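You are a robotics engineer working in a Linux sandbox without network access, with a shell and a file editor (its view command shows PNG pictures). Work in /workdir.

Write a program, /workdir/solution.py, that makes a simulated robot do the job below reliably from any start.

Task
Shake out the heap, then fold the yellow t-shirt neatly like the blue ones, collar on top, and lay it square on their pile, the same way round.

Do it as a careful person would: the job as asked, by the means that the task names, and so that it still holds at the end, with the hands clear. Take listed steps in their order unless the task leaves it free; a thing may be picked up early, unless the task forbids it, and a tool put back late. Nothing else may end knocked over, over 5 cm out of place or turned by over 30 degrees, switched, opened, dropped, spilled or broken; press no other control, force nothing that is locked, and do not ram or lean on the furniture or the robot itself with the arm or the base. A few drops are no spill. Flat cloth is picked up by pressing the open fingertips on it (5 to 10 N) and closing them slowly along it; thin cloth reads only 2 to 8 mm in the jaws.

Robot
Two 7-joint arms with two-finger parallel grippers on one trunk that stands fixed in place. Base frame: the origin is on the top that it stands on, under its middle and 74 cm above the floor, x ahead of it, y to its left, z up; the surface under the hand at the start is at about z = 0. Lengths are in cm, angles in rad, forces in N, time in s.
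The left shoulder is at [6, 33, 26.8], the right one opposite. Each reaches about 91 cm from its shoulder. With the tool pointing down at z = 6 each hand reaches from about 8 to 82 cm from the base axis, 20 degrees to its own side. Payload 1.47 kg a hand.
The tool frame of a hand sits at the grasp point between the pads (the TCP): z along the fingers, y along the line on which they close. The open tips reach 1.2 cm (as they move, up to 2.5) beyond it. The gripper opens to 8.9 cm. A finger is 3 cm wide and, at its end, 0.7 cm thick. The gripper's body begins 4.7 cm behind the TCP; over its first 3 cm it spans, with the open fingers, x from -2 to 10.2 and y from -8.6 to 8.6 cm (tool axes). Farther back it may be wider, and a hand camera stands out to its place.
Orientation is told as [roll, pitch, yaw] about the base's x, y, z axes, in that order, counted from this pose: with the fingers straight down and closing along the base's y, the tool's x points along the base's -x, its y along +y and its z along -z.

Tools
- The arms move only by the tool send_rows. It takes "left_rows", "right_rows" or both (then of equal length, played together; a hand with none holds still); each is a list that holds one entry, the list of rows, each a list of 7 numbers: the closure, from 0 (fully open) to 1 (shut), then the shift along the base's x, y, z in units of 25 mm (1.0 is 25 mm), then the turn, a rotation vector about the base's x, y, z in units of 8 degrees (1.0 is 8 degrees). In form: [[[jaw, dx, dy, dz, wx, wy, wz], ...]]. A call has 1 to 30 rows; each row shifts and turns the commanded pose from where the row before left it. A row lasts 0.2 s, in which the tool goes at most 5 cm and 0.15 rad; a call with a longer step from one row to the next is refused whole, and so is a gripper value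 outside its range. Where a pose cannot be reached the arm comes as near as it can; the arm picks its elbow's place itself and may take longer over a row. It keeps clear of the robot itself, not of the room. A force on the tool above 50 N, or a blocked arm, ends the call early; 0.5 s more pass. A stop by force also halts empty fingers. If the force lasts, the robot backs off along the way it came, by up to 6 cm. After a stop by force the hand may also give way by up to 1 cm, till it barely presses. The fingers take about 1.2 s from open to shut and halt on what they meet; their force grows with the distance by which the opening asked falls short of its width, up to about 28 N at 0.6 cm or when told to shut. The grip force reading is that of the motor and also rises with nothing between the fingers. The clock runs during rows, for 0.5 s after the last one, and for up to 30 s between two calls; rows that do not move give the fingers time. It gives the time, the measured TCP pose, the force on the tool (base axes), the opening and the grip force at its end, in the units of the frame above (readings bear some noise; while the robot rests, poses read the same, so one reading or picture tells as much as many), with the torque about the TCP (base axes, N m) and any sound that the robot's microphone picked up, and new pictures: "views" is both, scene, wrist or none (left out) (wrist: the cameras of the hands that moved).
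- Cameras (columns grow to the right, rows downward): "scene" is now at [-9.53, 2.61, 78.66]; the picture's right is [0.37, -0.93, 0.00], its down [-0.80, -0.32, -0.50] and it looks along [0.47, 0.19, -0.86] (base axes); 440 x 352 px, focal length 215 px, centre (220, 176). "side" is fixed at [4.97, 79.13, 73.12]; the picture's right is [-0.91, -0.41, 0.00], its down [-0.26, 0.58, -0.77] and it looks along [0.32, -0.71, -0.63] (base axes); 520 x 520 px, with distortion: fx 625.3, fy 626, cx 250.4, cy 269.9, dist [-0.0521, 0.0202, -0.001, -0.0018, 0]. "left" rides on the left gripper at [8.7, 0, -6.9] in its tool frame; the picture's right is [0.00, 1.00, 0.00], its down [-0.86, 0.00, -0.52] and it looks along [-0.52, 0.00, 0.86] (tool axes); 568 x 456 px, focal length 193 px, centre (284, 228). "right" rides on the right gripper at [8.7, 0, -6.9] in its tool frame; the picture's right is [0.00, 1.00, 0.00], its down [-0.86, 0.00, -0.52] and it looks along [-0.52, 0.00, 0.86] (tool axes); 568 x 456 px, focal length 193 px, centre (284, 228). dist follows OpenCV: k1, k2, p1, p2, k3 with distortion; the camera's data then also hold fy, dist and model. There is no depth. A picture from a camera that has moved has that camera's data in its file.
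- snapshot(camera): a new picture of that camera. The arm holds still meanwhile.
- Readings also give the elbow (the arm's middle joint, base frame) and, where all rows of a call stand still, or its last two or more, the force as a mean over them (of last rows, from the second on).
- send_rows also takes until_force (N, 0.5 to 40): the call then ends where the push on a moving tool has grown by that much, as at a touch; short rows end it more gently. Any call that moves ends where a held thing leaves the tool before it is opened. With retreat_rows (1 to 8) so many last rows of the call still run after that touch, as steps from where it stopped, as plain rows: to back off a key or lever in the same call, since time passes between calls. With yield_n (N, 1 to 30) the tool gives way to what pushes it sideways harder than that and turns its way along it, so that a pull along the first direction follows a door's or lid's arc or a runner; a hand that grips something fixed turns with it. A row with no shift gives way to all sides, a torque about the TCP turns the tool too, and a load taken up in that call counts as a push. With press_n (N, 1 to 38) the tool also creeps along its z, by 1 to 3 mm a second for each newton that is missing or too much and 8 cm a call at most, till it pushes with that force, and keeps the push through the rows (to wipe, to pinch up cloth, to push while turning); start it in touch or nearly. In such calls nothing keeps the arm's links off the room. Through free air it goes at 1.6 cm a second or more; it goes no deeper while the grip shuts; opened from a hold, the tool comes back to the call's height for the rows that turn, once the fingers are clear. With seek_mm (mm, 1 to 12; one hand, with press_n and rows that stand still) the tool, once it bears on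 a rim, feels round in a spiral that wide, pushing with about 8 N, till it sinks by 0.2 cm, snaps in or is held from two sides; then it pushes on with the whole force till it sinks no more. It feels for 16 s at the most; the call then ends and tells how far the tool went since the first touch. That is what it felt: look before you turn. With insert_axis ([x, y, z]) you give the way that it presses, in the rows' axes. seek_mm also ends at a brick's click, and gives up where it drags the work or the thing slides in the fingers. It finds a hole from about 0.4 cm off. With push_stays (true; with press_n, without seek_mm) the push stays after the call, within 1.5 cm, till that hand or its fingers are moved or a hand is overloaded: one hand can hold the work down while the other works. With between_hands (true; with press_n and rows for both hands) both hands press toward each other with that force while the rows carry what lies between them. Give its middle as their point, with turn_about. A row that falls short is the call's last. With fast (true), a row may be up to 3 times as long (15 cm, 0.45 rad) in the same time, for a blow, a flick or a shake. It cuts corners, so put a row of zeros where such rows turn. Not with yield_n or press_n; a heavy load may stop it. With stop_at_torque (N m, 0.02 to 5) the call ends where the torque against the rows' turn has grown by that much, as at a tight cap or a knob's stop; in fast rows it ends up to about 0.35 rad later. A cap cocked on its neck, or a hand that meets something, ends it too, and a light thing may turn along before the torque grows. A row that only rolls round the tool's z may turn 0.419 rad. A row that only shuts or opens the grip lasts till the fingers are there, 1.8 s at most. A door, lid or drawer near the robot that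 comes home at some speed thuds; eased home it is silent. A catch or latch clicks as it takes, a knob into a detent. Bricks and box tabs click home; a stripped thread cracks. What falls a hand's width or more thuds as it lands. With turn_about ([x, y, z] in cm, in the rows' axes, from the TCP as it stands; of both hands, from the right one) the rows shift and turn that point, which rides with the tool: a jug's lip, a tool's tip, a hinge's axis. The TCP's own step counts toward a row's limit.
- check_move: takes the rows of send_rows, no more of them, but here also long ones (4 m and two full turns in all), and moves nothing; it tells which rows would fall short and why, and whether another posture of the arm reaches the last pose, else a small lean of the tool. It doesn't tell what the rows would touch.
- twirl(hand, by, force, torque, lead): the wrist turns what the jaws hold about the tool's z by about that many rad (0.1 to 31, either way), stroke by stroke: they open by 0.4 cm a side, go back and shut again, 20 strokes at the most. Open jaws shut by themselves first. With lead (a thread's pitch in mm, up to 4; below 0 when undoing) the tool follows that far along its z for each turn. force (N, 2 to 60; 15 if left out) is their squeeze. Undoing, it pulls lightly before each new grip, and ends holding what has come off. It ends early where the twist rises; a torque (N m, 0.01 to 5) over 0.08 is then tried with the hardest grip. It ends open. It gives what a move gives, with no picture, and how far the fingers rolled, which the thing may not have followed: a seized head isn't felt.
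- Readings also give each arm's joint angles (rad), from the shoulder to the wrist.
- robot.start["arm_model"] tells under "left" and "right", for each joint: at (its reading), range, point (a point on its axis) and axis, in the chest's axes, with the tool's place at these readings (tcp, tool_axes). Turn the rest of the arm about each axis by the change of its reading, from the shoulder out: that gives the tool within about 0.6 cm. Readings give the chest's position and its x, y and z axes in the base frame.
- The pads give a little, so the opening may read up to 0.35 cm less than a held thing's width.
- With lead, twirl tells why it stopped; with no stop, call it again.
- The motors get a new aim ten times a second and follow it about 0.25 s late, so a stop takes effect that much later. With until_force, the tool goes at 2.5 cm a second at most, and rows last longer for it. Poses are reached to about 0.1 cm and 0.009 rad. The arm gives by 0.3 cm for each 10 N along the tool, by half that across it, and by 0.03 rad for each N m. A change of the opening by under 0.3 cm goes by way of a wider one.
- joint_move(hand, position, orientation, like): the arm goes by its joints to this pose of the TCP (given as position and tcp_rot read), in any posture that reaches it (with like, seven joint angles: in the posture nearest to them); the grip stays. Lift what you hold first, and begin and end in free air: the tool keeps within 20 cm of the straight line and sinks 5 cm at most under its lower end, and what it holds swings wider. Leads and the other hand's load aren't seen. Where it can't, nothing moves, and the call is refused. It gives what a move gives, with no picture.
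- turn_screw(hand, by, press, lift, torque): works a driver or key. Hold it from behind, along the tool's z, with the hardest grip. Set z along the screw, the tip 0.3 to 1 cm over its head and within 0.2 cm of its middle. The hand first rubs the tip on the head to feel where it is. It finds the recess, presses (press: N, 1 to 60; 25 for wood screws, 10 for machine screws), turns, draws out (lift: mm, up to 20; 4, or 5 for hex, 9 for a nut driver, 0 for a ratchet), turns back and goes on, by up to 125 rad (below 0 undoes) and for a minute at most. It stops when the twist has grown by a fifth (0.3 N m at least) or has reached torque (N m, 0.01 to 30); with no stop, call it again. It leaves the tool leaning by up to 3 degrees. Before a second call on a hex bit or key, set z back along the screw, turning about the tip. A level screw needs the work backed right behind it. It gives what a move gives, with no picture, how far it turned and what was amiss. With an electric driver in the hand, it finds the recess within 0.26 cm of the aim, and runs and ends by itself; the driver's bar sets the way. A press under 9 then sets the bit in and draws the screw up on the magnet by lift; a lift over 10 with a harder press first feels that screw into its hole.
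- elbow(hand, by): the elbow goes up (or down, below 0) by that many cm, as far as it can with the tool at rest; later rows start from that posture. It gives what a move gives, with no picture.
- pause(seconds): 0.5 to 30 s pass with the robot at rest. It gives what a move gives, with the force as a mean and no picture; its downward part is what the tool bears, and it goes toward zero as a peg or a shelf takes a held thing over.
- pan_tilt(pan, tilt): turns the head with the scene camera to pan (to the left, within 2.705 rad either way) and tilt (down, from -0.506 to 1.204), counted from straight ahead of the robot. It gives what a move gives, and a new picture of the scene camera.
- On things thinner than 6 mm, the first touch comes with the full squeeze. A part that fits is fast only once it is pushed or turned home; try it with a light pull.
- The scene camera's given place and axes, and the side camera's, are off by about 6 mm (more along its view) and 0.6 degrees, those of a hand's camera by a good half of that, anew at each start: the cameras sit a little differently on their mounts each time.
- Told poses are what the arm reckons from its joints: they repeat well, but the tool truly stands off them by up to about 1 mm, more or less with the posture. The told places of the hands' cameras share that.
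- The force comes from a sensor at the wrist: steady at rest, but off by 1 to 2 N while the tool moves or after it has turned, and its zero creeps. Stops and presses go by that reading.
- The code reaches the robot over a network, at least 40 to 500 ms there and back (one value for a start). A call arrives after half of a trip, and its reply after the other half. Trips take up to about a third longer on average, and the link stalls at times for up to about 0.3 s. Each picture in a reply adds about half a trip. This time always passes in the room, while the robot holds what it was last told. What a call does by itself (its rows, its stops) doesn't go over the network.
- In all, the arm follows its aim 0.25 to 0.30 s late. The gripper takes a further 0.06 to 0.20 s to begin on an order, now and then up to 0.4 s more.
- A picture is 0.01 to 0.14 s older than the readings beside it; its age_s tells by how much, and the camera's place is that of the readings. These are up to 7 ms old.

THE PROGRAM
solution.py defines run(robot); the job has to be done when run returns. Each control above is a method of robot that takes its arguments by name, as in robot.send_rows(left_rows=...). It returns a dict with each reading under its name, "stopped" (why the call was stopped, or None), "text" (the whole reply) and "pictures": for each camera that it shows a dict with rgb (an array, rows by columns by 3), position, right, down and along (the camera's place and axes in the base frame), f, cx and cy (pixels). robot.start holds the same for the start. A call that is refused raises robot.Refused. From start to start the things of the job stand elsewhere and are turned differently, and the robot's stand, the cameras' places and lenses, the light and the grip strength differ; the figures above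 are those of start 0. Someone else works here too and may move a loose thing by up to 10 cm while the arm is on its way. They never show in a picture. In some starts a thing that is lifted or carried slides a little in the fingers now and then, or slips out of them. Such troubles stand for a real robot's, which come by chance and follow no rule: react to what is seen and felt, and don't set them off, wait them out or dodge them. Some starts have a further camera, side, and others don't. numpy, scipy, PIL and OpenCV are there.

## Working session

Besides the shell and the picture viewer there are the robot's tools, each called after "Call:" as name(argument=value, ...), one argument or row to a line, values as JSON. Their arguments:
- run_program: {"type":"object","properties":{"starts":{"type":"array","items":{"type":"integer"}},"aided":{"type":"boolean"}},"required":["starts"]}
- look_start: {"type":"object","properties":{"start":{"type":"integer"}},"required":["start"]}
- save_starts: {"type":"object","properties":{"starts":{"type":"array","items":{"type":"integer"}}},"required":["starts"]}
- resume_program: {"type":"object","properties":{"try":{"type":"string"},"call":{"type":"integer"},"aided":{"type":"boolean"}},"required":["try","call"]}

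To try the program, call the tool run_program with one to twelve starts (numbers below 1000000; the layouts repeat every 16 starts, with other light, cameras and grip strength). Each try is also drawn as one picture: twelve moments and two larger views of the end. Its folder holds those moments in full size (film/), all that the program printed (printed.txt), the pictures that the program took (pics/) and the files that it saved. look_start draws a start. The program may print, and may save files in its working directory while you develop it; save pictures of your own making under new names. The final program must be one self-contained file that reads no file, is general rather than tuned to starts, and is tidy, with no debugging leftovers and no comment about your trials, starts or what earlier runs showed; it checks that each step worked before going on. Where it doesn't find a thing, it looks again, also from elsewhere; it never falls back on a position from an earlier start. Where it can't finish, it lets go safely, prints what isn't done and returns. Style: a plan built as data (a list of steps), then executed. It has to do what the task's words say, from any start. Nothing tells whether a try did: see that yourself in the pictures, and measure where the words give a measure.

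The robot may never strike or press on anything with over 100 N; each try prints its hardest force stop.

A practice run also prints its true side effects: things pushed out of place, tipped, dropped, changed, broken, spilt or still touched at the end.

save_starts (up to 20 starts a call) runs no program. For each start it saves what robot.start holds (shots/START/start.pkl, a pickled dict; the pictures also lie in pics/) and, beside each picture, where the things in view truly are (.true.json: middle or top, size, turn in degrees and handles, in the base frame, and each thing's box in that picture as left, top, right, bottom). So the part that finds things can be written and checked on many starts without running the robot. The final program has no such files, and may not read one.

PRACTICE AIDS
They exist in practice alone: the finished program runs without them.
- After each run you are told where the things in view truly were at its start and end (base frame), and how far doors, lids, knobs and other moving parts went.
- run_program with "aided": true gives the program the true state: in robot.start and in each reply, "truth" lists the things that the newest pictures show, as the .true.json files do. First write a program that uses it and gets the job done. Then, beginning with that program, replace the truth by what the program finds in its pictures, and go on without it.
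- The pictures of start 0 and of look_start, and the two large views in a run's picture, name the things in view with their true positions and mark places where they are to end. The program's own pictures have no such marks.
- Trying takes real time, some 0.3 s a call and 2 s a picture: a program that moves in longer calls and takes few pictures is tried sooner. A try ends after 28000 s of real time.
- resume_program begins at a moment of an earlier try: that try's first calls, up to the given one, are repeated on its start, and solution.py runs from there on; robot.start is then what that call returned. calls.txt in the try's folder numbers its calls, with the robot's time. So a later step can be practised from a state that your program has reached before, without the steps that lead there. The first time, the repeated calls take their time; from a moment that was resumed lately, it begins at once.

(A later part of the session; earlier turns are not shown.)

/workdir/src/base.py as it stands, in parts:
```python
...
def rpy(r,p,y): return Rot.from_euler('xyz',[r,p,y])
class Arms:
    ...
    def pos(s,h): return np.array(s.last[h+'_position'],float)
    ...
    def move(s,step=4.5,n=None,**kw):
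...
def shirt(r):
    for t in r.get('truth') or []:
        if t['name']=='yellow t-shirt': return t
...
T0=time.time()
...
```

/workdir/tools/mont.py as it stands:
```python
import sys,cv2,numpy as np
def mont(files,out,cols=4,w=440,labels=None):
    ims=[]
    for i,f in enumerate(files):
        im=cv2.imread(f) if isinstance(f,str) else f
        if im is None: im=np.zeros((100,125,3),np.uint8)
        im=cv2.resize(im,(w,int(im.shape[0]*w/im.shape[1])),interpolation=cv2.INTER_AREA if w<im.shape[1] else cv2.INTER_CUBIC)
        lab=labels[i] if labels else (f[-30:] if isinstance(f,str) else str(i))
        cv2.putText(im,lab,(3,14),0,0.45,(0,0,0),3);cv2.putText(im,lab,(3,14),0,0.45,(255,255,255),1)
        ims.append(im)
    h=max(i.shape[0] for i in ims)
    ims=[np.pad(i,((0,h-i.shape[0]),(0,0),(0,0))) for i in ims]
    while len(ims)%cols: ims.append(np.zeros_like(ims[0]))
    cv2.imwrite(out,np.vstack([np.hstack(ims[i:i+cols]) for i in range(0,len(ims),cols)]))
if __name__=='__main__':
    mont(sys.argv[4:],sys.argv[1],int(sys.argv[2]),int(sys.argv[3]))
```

View /workdir/view/a.png

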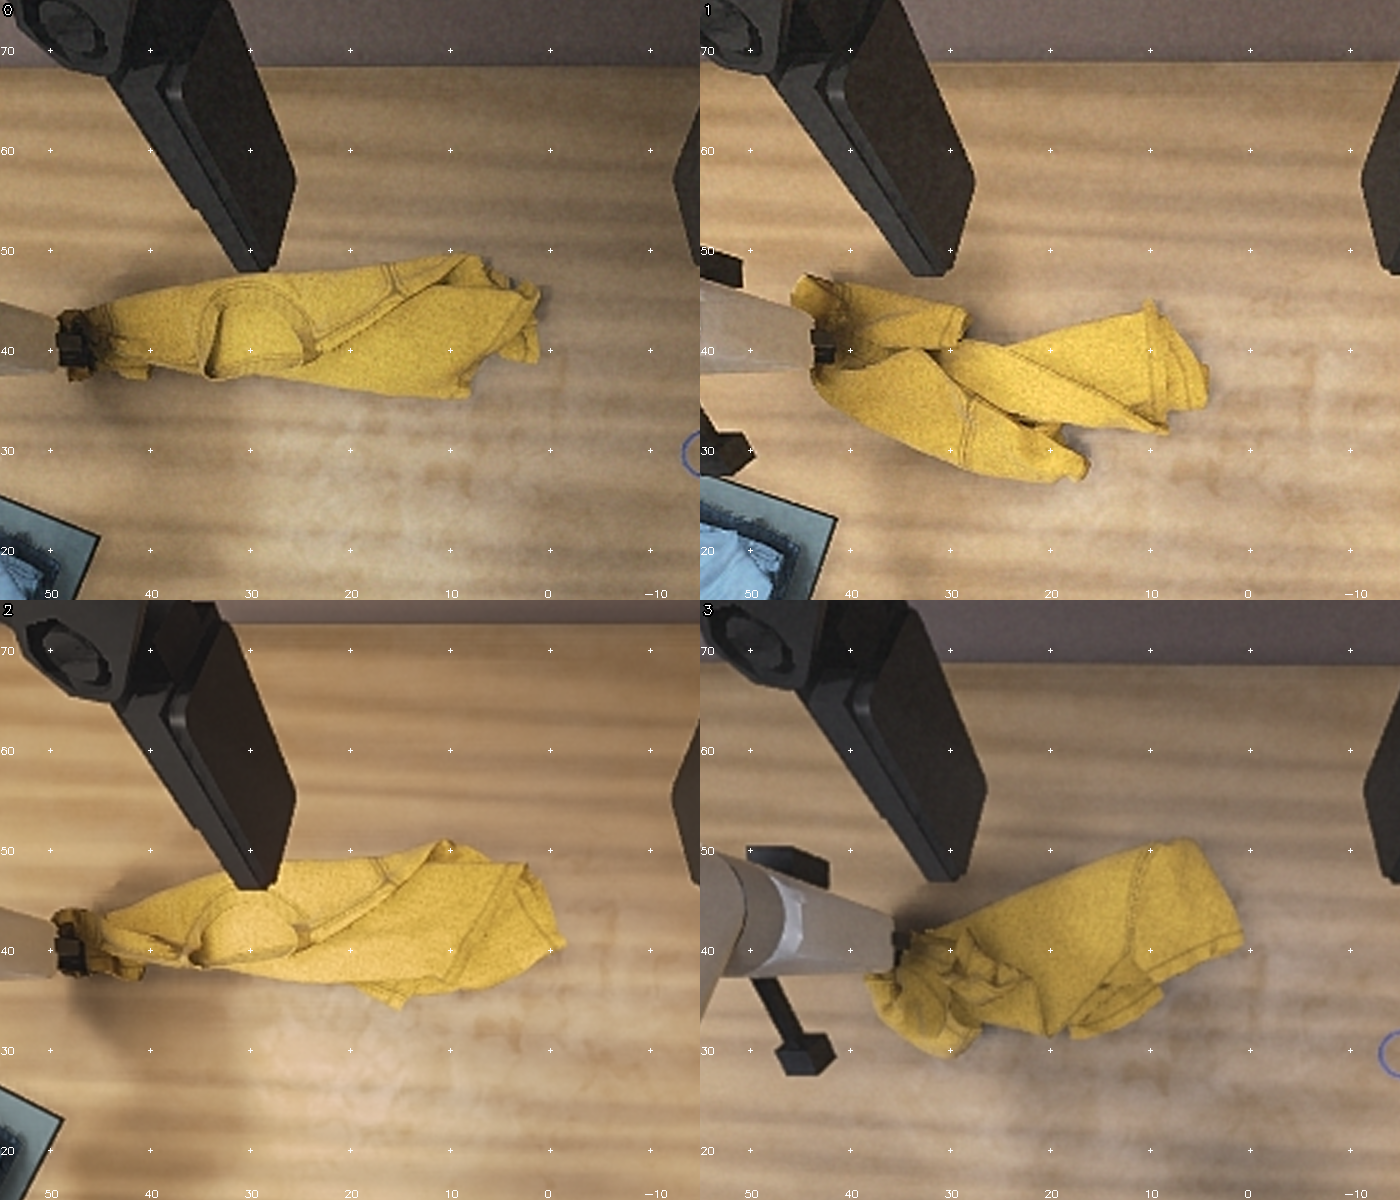

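```bash
cd /workdir; cat runs/005_start3/calls.txt; cat >> src/base.py <<'E'
LOG=open('log.txt','w')
def brief(tag,r):
    print(f'{tag} real {time.time()-T0:.0f} t',r['time_s'],r['stopped'],*[f"{h[0]}: p{r[h+'_position']} F{r[h+'_contact_force']} o{r[h+'_opening']} g{r[h+'_grasp_force']}" for h in('left','right')],file=LOG)
    t=shirt(r)
    if t: print('    ',*[t[k] for k in('centre','own_corners','lies_open','neck','top_z')],file=LOG)
    LOG.flush()
E
cat src/base.py > solution.py; cat >> solution.py <<'E'
def run(robot):
    a=Arms(robot); a.jaw['left']=1
    s=shirt(robot.start); c=np.array(s['centre']); oc=np.array(s['own_corners'])
    p=oc[3,:2]+[-0.5,2]
    r=a.move(right=dict(p=[*p,6],R=rpy(0,0,0),jaw=0.4)); brief('above',r)
    r=a.move(right=dict(p=[*p,2.6]),n=3); brief('above',r)
    r=a.move(right=dict(),n=2,views='wrist'); brief('still',r)
    r=a.move(right=dict(p=[*p,2.6],jaw=1),n=5,views='wrist'); brief('shut',r)
    r=a.move(left=dict(p=[40,30,45]),right=dict(p=[40,-2,45]),views='scene'); brief('up',r)
    for k in range(3):
        r=a.move(left=dict(p=a.pos('left')+[0,1.5,0]),right=dict(p=a.pos('right')-[0,1.5,0]),n=3); brief('stretch',r)
    rows=[]
    for k in range(2): rows+=[[1,4,0,1,0,0,0],[1,0,0,0,0,0,0],[1,-4,0,-1,0,0,0],[1,0,0,0,0,0,0]]
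    r=a.last=robot.send_rows(left_rows=[rows],right_rows=[rows],fast=True,views='scene'); brief('shake',r)
    yl,yr=a.pos('left')[1],a.pos('right')[1]
    r=a.move(left=dict(p=[55,yl,45]),right=dict(p=[55,yr,45])); brief('fwd',r)
    r=a.move(left=dict(p=[55,yl,33]),right=dict(p=[55,yr,33]),views='scene'); brief('touch',r)
    r=a.move(left=dict(p=[22,yl,4]),right=dict(p=[22,yr,4]),views='scene'); brief('laid',r)
    r=a.move(left=dict(jaw=0.5),right=dict(jaw=0.5),n=3); brief('open',r)
    r=a.move(left=dict(p=[22,yl,15]),right=dict(p=[22,yr,15])); brief('up',r)
    r=a.move(left=dict(p=[50,15,40],R=rpy(0,0.5,0),jaw=0),right=dict(p=[25,-30,45]),views='both'); brief('look',r)
E
```

```text
1 3.1 s send_rows
2 4.5 s send_rows
3 5.9 s send_rows
4 14.5 s send_rows
5 17.9 s send_rows
6 20.8 s send_rows
7 24.3 s send_rows
8 26.2 s send_rows
9 30.1 s send_rows
10 33.7 s send_rows
```

Call:
resume_program(
  try="runs/005_start3",
  call=10,
  aided=true,
)

```text
start 3: the program ran to its end; ended at 69 s after 15 calls; force stops 0; side effects: none; picture: runs/006_start3/film.png
truly, at the start (base frame, cm): yellow t-shirt middle [33.4, 0.5, 3.5], its own corners (two of the hem, then the upper outer ends) [[30.0, 4.1, 0.1], [34.3, 0.9, 0.1], [32.9, -11.2, 0.1], [30.4, -3.1, 0.1]], the middle of its top edge [31.9, -3.0, 5.8], 16% lying open; red link lead middle [44.8, -27.0, 0.3]; blue link lead middle [34.8, -25.0, 0.2]; red barrel plug middle [42.6, -34.3, 0.6], turned -3.0 degrees; blue barrel plug middle [37.0, -34.3, 0.6], turned 180.0 degrees; red barrel plug middle [47.0, -34.3, 0.6], turned -176.0 degrees; blue barrel plug middle [32.6, -34.3, 0.6], turned 0.0 degrees; white link lead middle [24.8, -27.5, 0.3]; white barrel plug middle [27.0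, -34.3, 0.6], turned -175.0 degrees; white barrel plug middle [22.6, -34.3, 0.6], turned -4.0 degrees
truly, at the end (base frame, cm): yellow t-shirt middle [26.0, 8.2, 1.1], its own corners (two of the hem, then the upper outer ends) [[26.3, -12.8, 3.9], [30.3, -1.1, 0.1], [21.3, 36.9, 0.8], [24.2, -7.8, 2.2]], the middle of its top edge [18.0, 14.9, 0.2], 39% lying open; white barrel plug middle [27.0, -34.3, 0.6], turned -175.0 degrees; white barrel plug middle [22.6, -34.3, 0.6], turned -4.0 degrees; white link lead middle [24.8, -27.5, 0.3]
```

```bash
cd /workdir; d=$(ls -d runs/* | tail -1); cat $d/log.txt; python3 tools/mont.py view/a.png 3 568 $(ls $d/pics/*.png | grep -v /000_ | tail -9)
```

```text
above real 259 t 36.4 None l: p[40.02, 46.79, 4.98] F[-0.1, -0.2, 0.1] o0.39 g27.5 r: p[48.94, 7.91, 6.07] F[0.2, 0.4, 0.4] o5.28 g0.1
     [43.5, 24.0, 1.6] [[41.8, -1.2, 0.3], [36.0, 14.5, 1.5], [38.4, 46.9, 2.2], [49.4, 5.9, 0.1]] 0.31 [39.2, 28.7, 4.3] 6.0
above real 270 t 37.8 None l: p[40.02, 46.79, 4.98] F[-0.1, -0.3, 0.1] o0.39 g27.7 r: p[49.0, 8.06, 2.95] F[-1.2, 0.3, 7.0] o5.37 g1.9
     [43.6, 24.0, 1.5] [[41.9, -1.2, 0.2], [36.1, 14.5, 1.5], [38.4, 46.9, 2.2], [49.3, 6.3, 0.1]] 0.31 [39.2, 28.6, 4.2] 6.0
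still real 282 t 38.9 None l: p[40.02, 46.79, 4.98] F[-0.1, -0.3, -0.2] o0.39 g27.7 r: p[48.99, 8.05, 2.95] F[-1.4, 0.4, 6.8] o5.37 g2.4
     [43.6, 24.0, 1.5] [[41.9, -1.2, 0.2], [36.1, 14.5, 1.5], [38.4, 46.9, 2.2], [49.3, 6.3, 0.1]] 0.31 [39.2, 28.6, 4.2] 6.0
shut real 317 t 42.4 None l: p[40.03, 46.79, 4.99] F[0.0, -0.2, -0.2] o0.39 g27.7 r: p[49.14, 8.08, 3.16] F[0.4, 1.3, 13.9] o0.39 g27.8
     [44.2, 23.0, 1.5] [[43.5, -1.5, 0.4], [36.6, 13.7, 1.4], [38.4, 46.9, 2.2], [49.3, 7.9, 0.1]] 0.3 [40.0, 27.6, 3.8] 5.7
up real 340 t 45.5 None l: p[39.97, 29.87, 45.0] F[0.1, -0.1, -0.2] o0.39 g27.4 r: p[39.76, -2.39, 43.86] F[0.4, 0.2, -0.8] o0.36 g28.1
     [40.0, 9.5, 34.3] [[41.4, -7.3, 34.3], [34.9, 0.0, 25.5], [38.3, 30.0, 42.2], [41.2, -2.7, 39.7]] 0.23 [35.0, 15.6, 32.8] 45.4
stretch real 349 t 47.0 None l: p[39.97, 31.48, 45.02] F[0.1, -0.5, -0.4] o0.39 g27.3 r: p[39.69, -3.9, 43.9] F[0.1, 0.4, -0.6] o0.36 g28.3
     [40.0, 9.4, 35.2] [[41.1, -9.0, 34.2], [35.0, 0.3, 25.8], [38.3, 31.5, 42.2], [41.1, -4.1, 39.7]] 0.24 [35.0, 15.4, 35.3] 45.4
stretch real 356 t 48.4 None l: p[40.0, 32.93, 44.98] F[0.1, -0.7, -0.3] o0.39 g26.9 r: p[39.68, -5.39, 43.91] F[-0.1, 0.3, -0.6] o0.36 g27.7
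     [40.0, 9.2, 36.4] [[41.0, -10.3, 33.9], [35.1, 0.9, 26.4], [38.4, 33.0, 42.2], [41.1, -5.6, 39.7]] 0.23 [35.4, 15.3, 38.1] 45.3
stretch real 366 t 49.8 None l: p[40.0, 34.44, 44.95] F[-0.3, -2.0, -0.3] o0.39 g27.5 r: p[39.72, -6.81, 43.9] F[0.2, 1.9, -0.8] o0.36 g27.9
     [40.0, 8.9, 37.6] [[41.0, -11.9, 33.8], [35.3, 1.5, 27.3], [38.4, 34.5, 42.1], [41.1, -7.1, 39.7]] 0.23 [35.6, 15.1, 40.9] 45.3
shake real 403 t 54.9 None l: p[39.96, 34.44, 44.99] F[0.2, -1.5, -0.4] o0.39 g27.6 r: p[39.67, -6.83, 43.97] F[0.3, 1.5, -0.5] o0.36 g28.1
     [40.3, 8.8, 37.6] [[41.2, -10.9, 33.5], [36.8, 1.2, 27.1], [38.4, 34.5, 42.1], [41.4, -7.4, 40.2]] 0.23 [35.6, 15.1, 40.5] 45.3
fwd real 417 t 56.9 None l: p[55.03, 34.44, 45.02] F[-0.5, -1.4, -0.7] o0.39 g26.8 r: p[55.03, -6.89, 45.03] F[0.2, 1.3, -0.4] o0.36 g27.7
     [55.1, 8.7, 38.3] [[56.1, -11.6, 34.5], [50.0, 1.0, 28.3], [53.4, 34.5, 42.1], [56.8, -7.5, 41.3]] 0.23 [50.7, 15.0, 41.3] 45.3
touch real 426 t 58.3 None l: p[55.0, 34.42, 33.06] F[-0.1, -1.4, -0.4] o0.39 g27.5 r: p[54.97, -6.79, 33.02] F[0.2, 1.1, -0.3] o0.39 g27.6
     [55.2, 8.7, 26.2] [[56.0, -11.5, 22.5], [50.7, 0.9, 16.1], [53.4, 34.5, 30.2], [56.7, -7.4, 29.3]] 0.23 [50.6, 15.1, 29.2] 33.3
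laid real 446 t 61.4 None l: p[24.18, 34.42, 5.83] F[0.0, -1.7, -0.4] o0.39 g27.0 r: p[21.99, -6.81, 4.02] F[0.7, 1.5, 0.5] o0.39 g28.4
     [26.3, 8.3, 1.7] [[26.4, -11.2, 4.5], [30.3, -1.1, 0.1], [22.6, 34.5, 2.9], [24.2, -7.3, 1.3]] 0.36 [18.8, 15.3, 1.1] 6.0
open real 456 t 63.5 None l: p[24.2, 34.43, 5.83] F[0.0, -0.3, -0.1] o4.41 g0.0 r: p[22.03, -6.84, 4.0] F[0.1, -0.1, -0.4] o4.41 g0.0
     [26.0, 8.2, 1.2] [[25.8, -12.9, 4.1], [30.3, -1.1, 0.1], [21.3, 36.3, 1.3], [24.2, -7.7, 2.2]] 0.38 [18.0, 14.9, 0.2] 4.6
up real 460 t 64.5 None l: p[24.19, 34.45, 5.92] F[0.3, -0.2, -0.1] o4.41 g0.1 r: p[21.98, -6.82, 7.63] F[0.0, 0.2, -0.3] o4.41 g0.1
     [26.0, 8.2, 1.2] [[26.3, -12.8, 3.9], [30.3, -1.1, 0.1], [21.3, 36.3, 1.3], [24.2, -7.8, 2.2]] 0.38 [18.0, 14.9, 0.2] 4.8
look real 466 t 68.4 None l: p[50.0, 15.02, 39.99] F[0.0, -0.1, 0.1] o8.85 g0.0 r: p[24.96, -30.0, 45.0] F[0.0, 0.3, -0.3] o4.41 g0.0
     [26.0, 8.2, 1.1] [[26.3, -12.8, 3.9], [30.3, -1.1, 0.1], [21.3, 36.9, 0.8], [24.2, -7.8, 2.2]] 0.39 [18.0, 14.9, 0.2] 4.8
```

View /workdir/view/a.png

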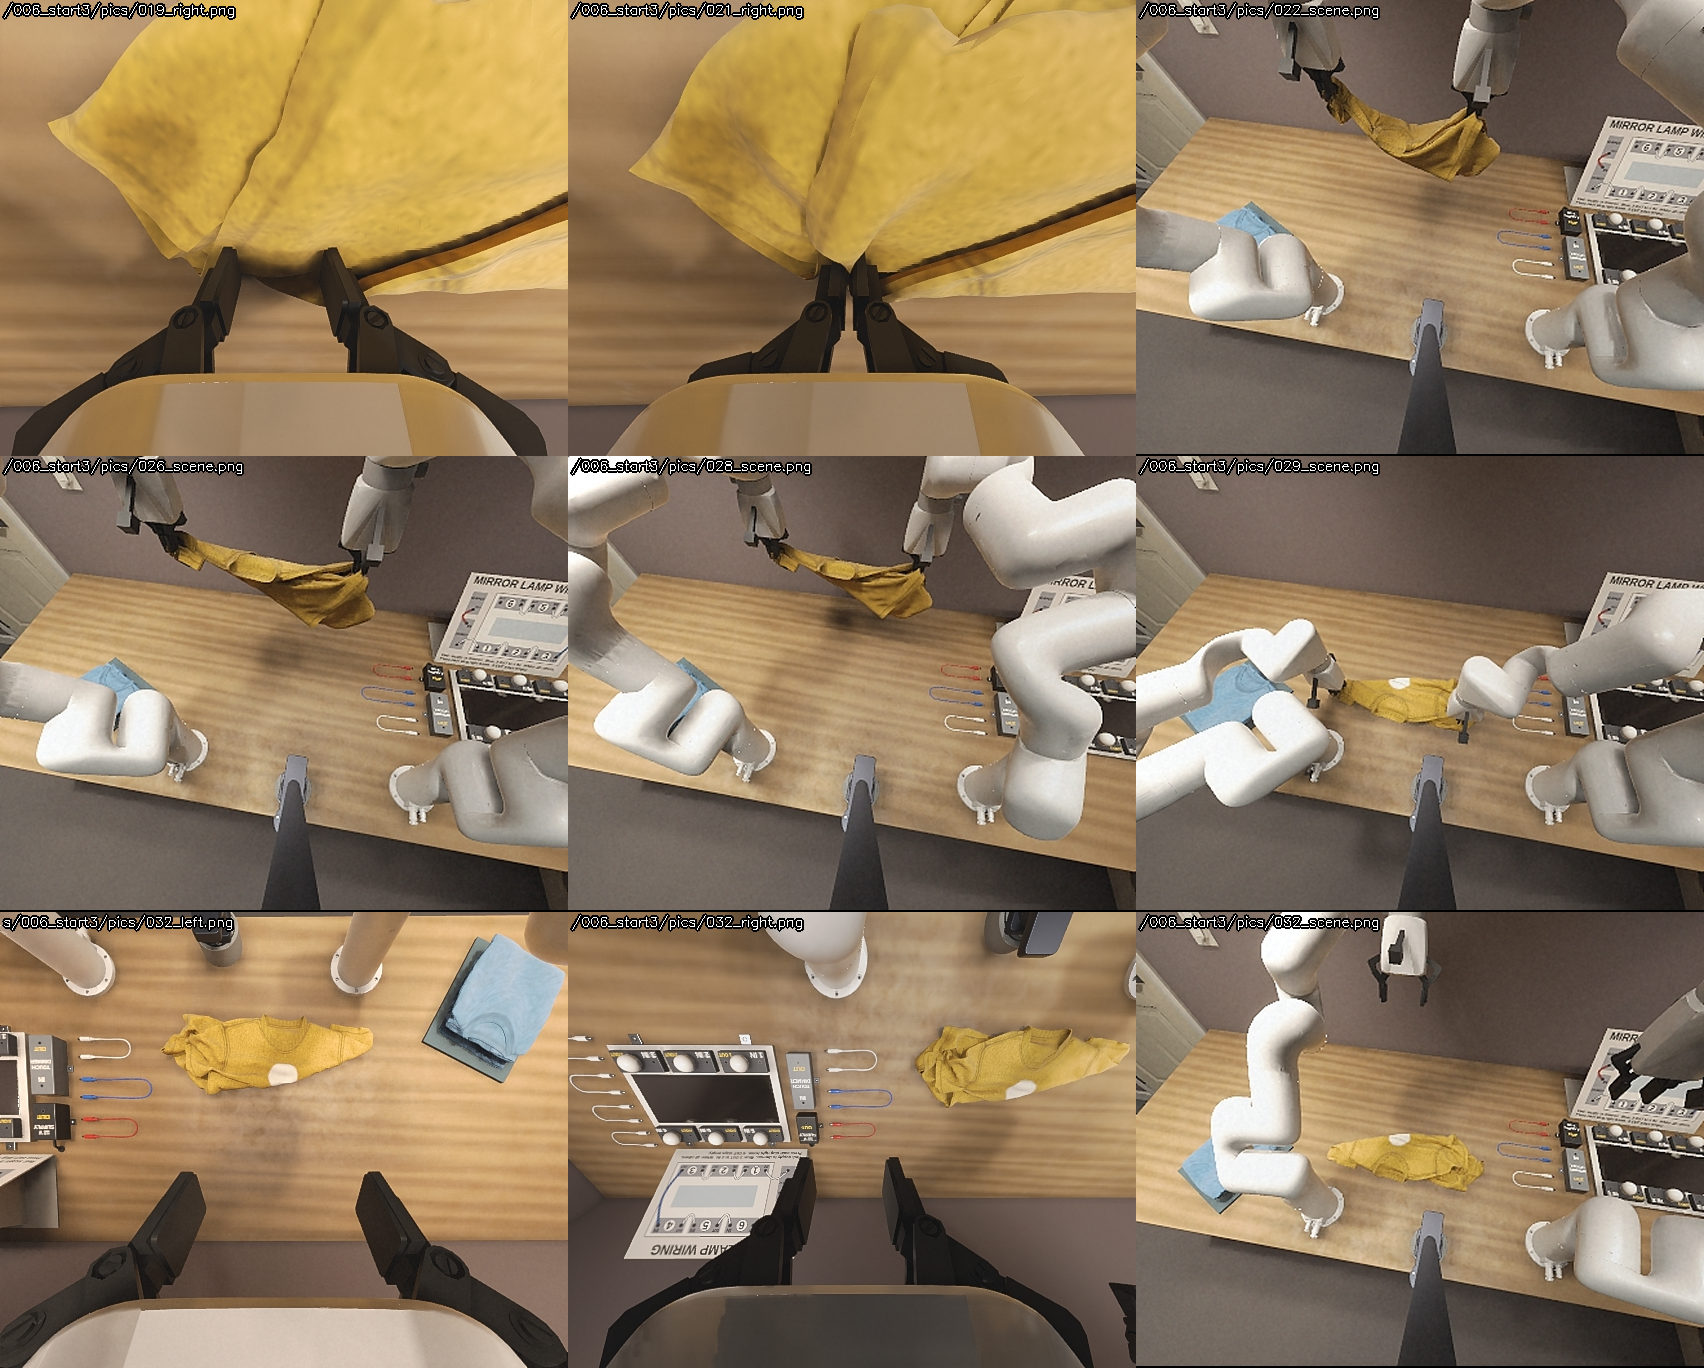

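```bash
cd /workdir; cat > tools/seg0.py <<'E'
import sys,glob; sys.path.insert(0,'tools')
from ortho import *; from mont import mont
fs=[f'shots/{i}/pics/000_{c}.png' for i,c in [(0,'left'),(2,'left'),(4,'right'),(5,'left'),(7,'right'),(9,'left'),(13,'right'),(15,'right')]]+['runs/005_start3/pics/012_right.png','runs/005_start2/pics/010_right.png','runs/006_start3/pics/032_left.png','runs/006_start3/pics/026_scene.png']
out=[]
for f in fs:
    im=cv2.imread(f); b,g,r=np.moveaxis(np.log(cv2.GaussianBlur(im.astype(np.float32),(0,0),0.8)+8),2,0)
    v=(g-b)-0.7*(r-g)
    out+= [im,cv2.applyColorMap(np.clip((v+0.2)*200,0,255).astype(np.uint8),cv2.COLORMAP_TURBO)]
mont(out,'view/a.png',6,300)
E
python3 tools/seg0.py; grep joint runs/003_start1/printed.txt
```

```text
left_joint angles: [1.47, -1.14, -0.974, 1.487, -1.018, 2.641, -2.983]
right_joint angles: [1.513, -0.394, -0.916, 2.066, -0.321, 1.333, -2.429]
left joints allow a turn about the tool's z of: [0.0, -6.283]
left_joint angles: [1.105, -1.543, -1.011, 2.199, -1.004, 2.477, -2.77]
right_joint angles: [1.513, -0.394, -0.916, 2.066, -0.321, 1.333, -2.429]
left joints allow a turn about the tool's z of: [0.349, -6.283]
left_joint angles: [1.573, -0.344, -0.62, 1.492, 0.059, 2.096, -2.121]
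right_joint angles: [1.14, -1.047, -0.384, 1.998, -0.394, 2.119, -2.417]
left joints allow a turn about the tool's z of: [1.92, -5.411]
right joints allow a turn about the tool's z of: [6.283, -1.92]
```

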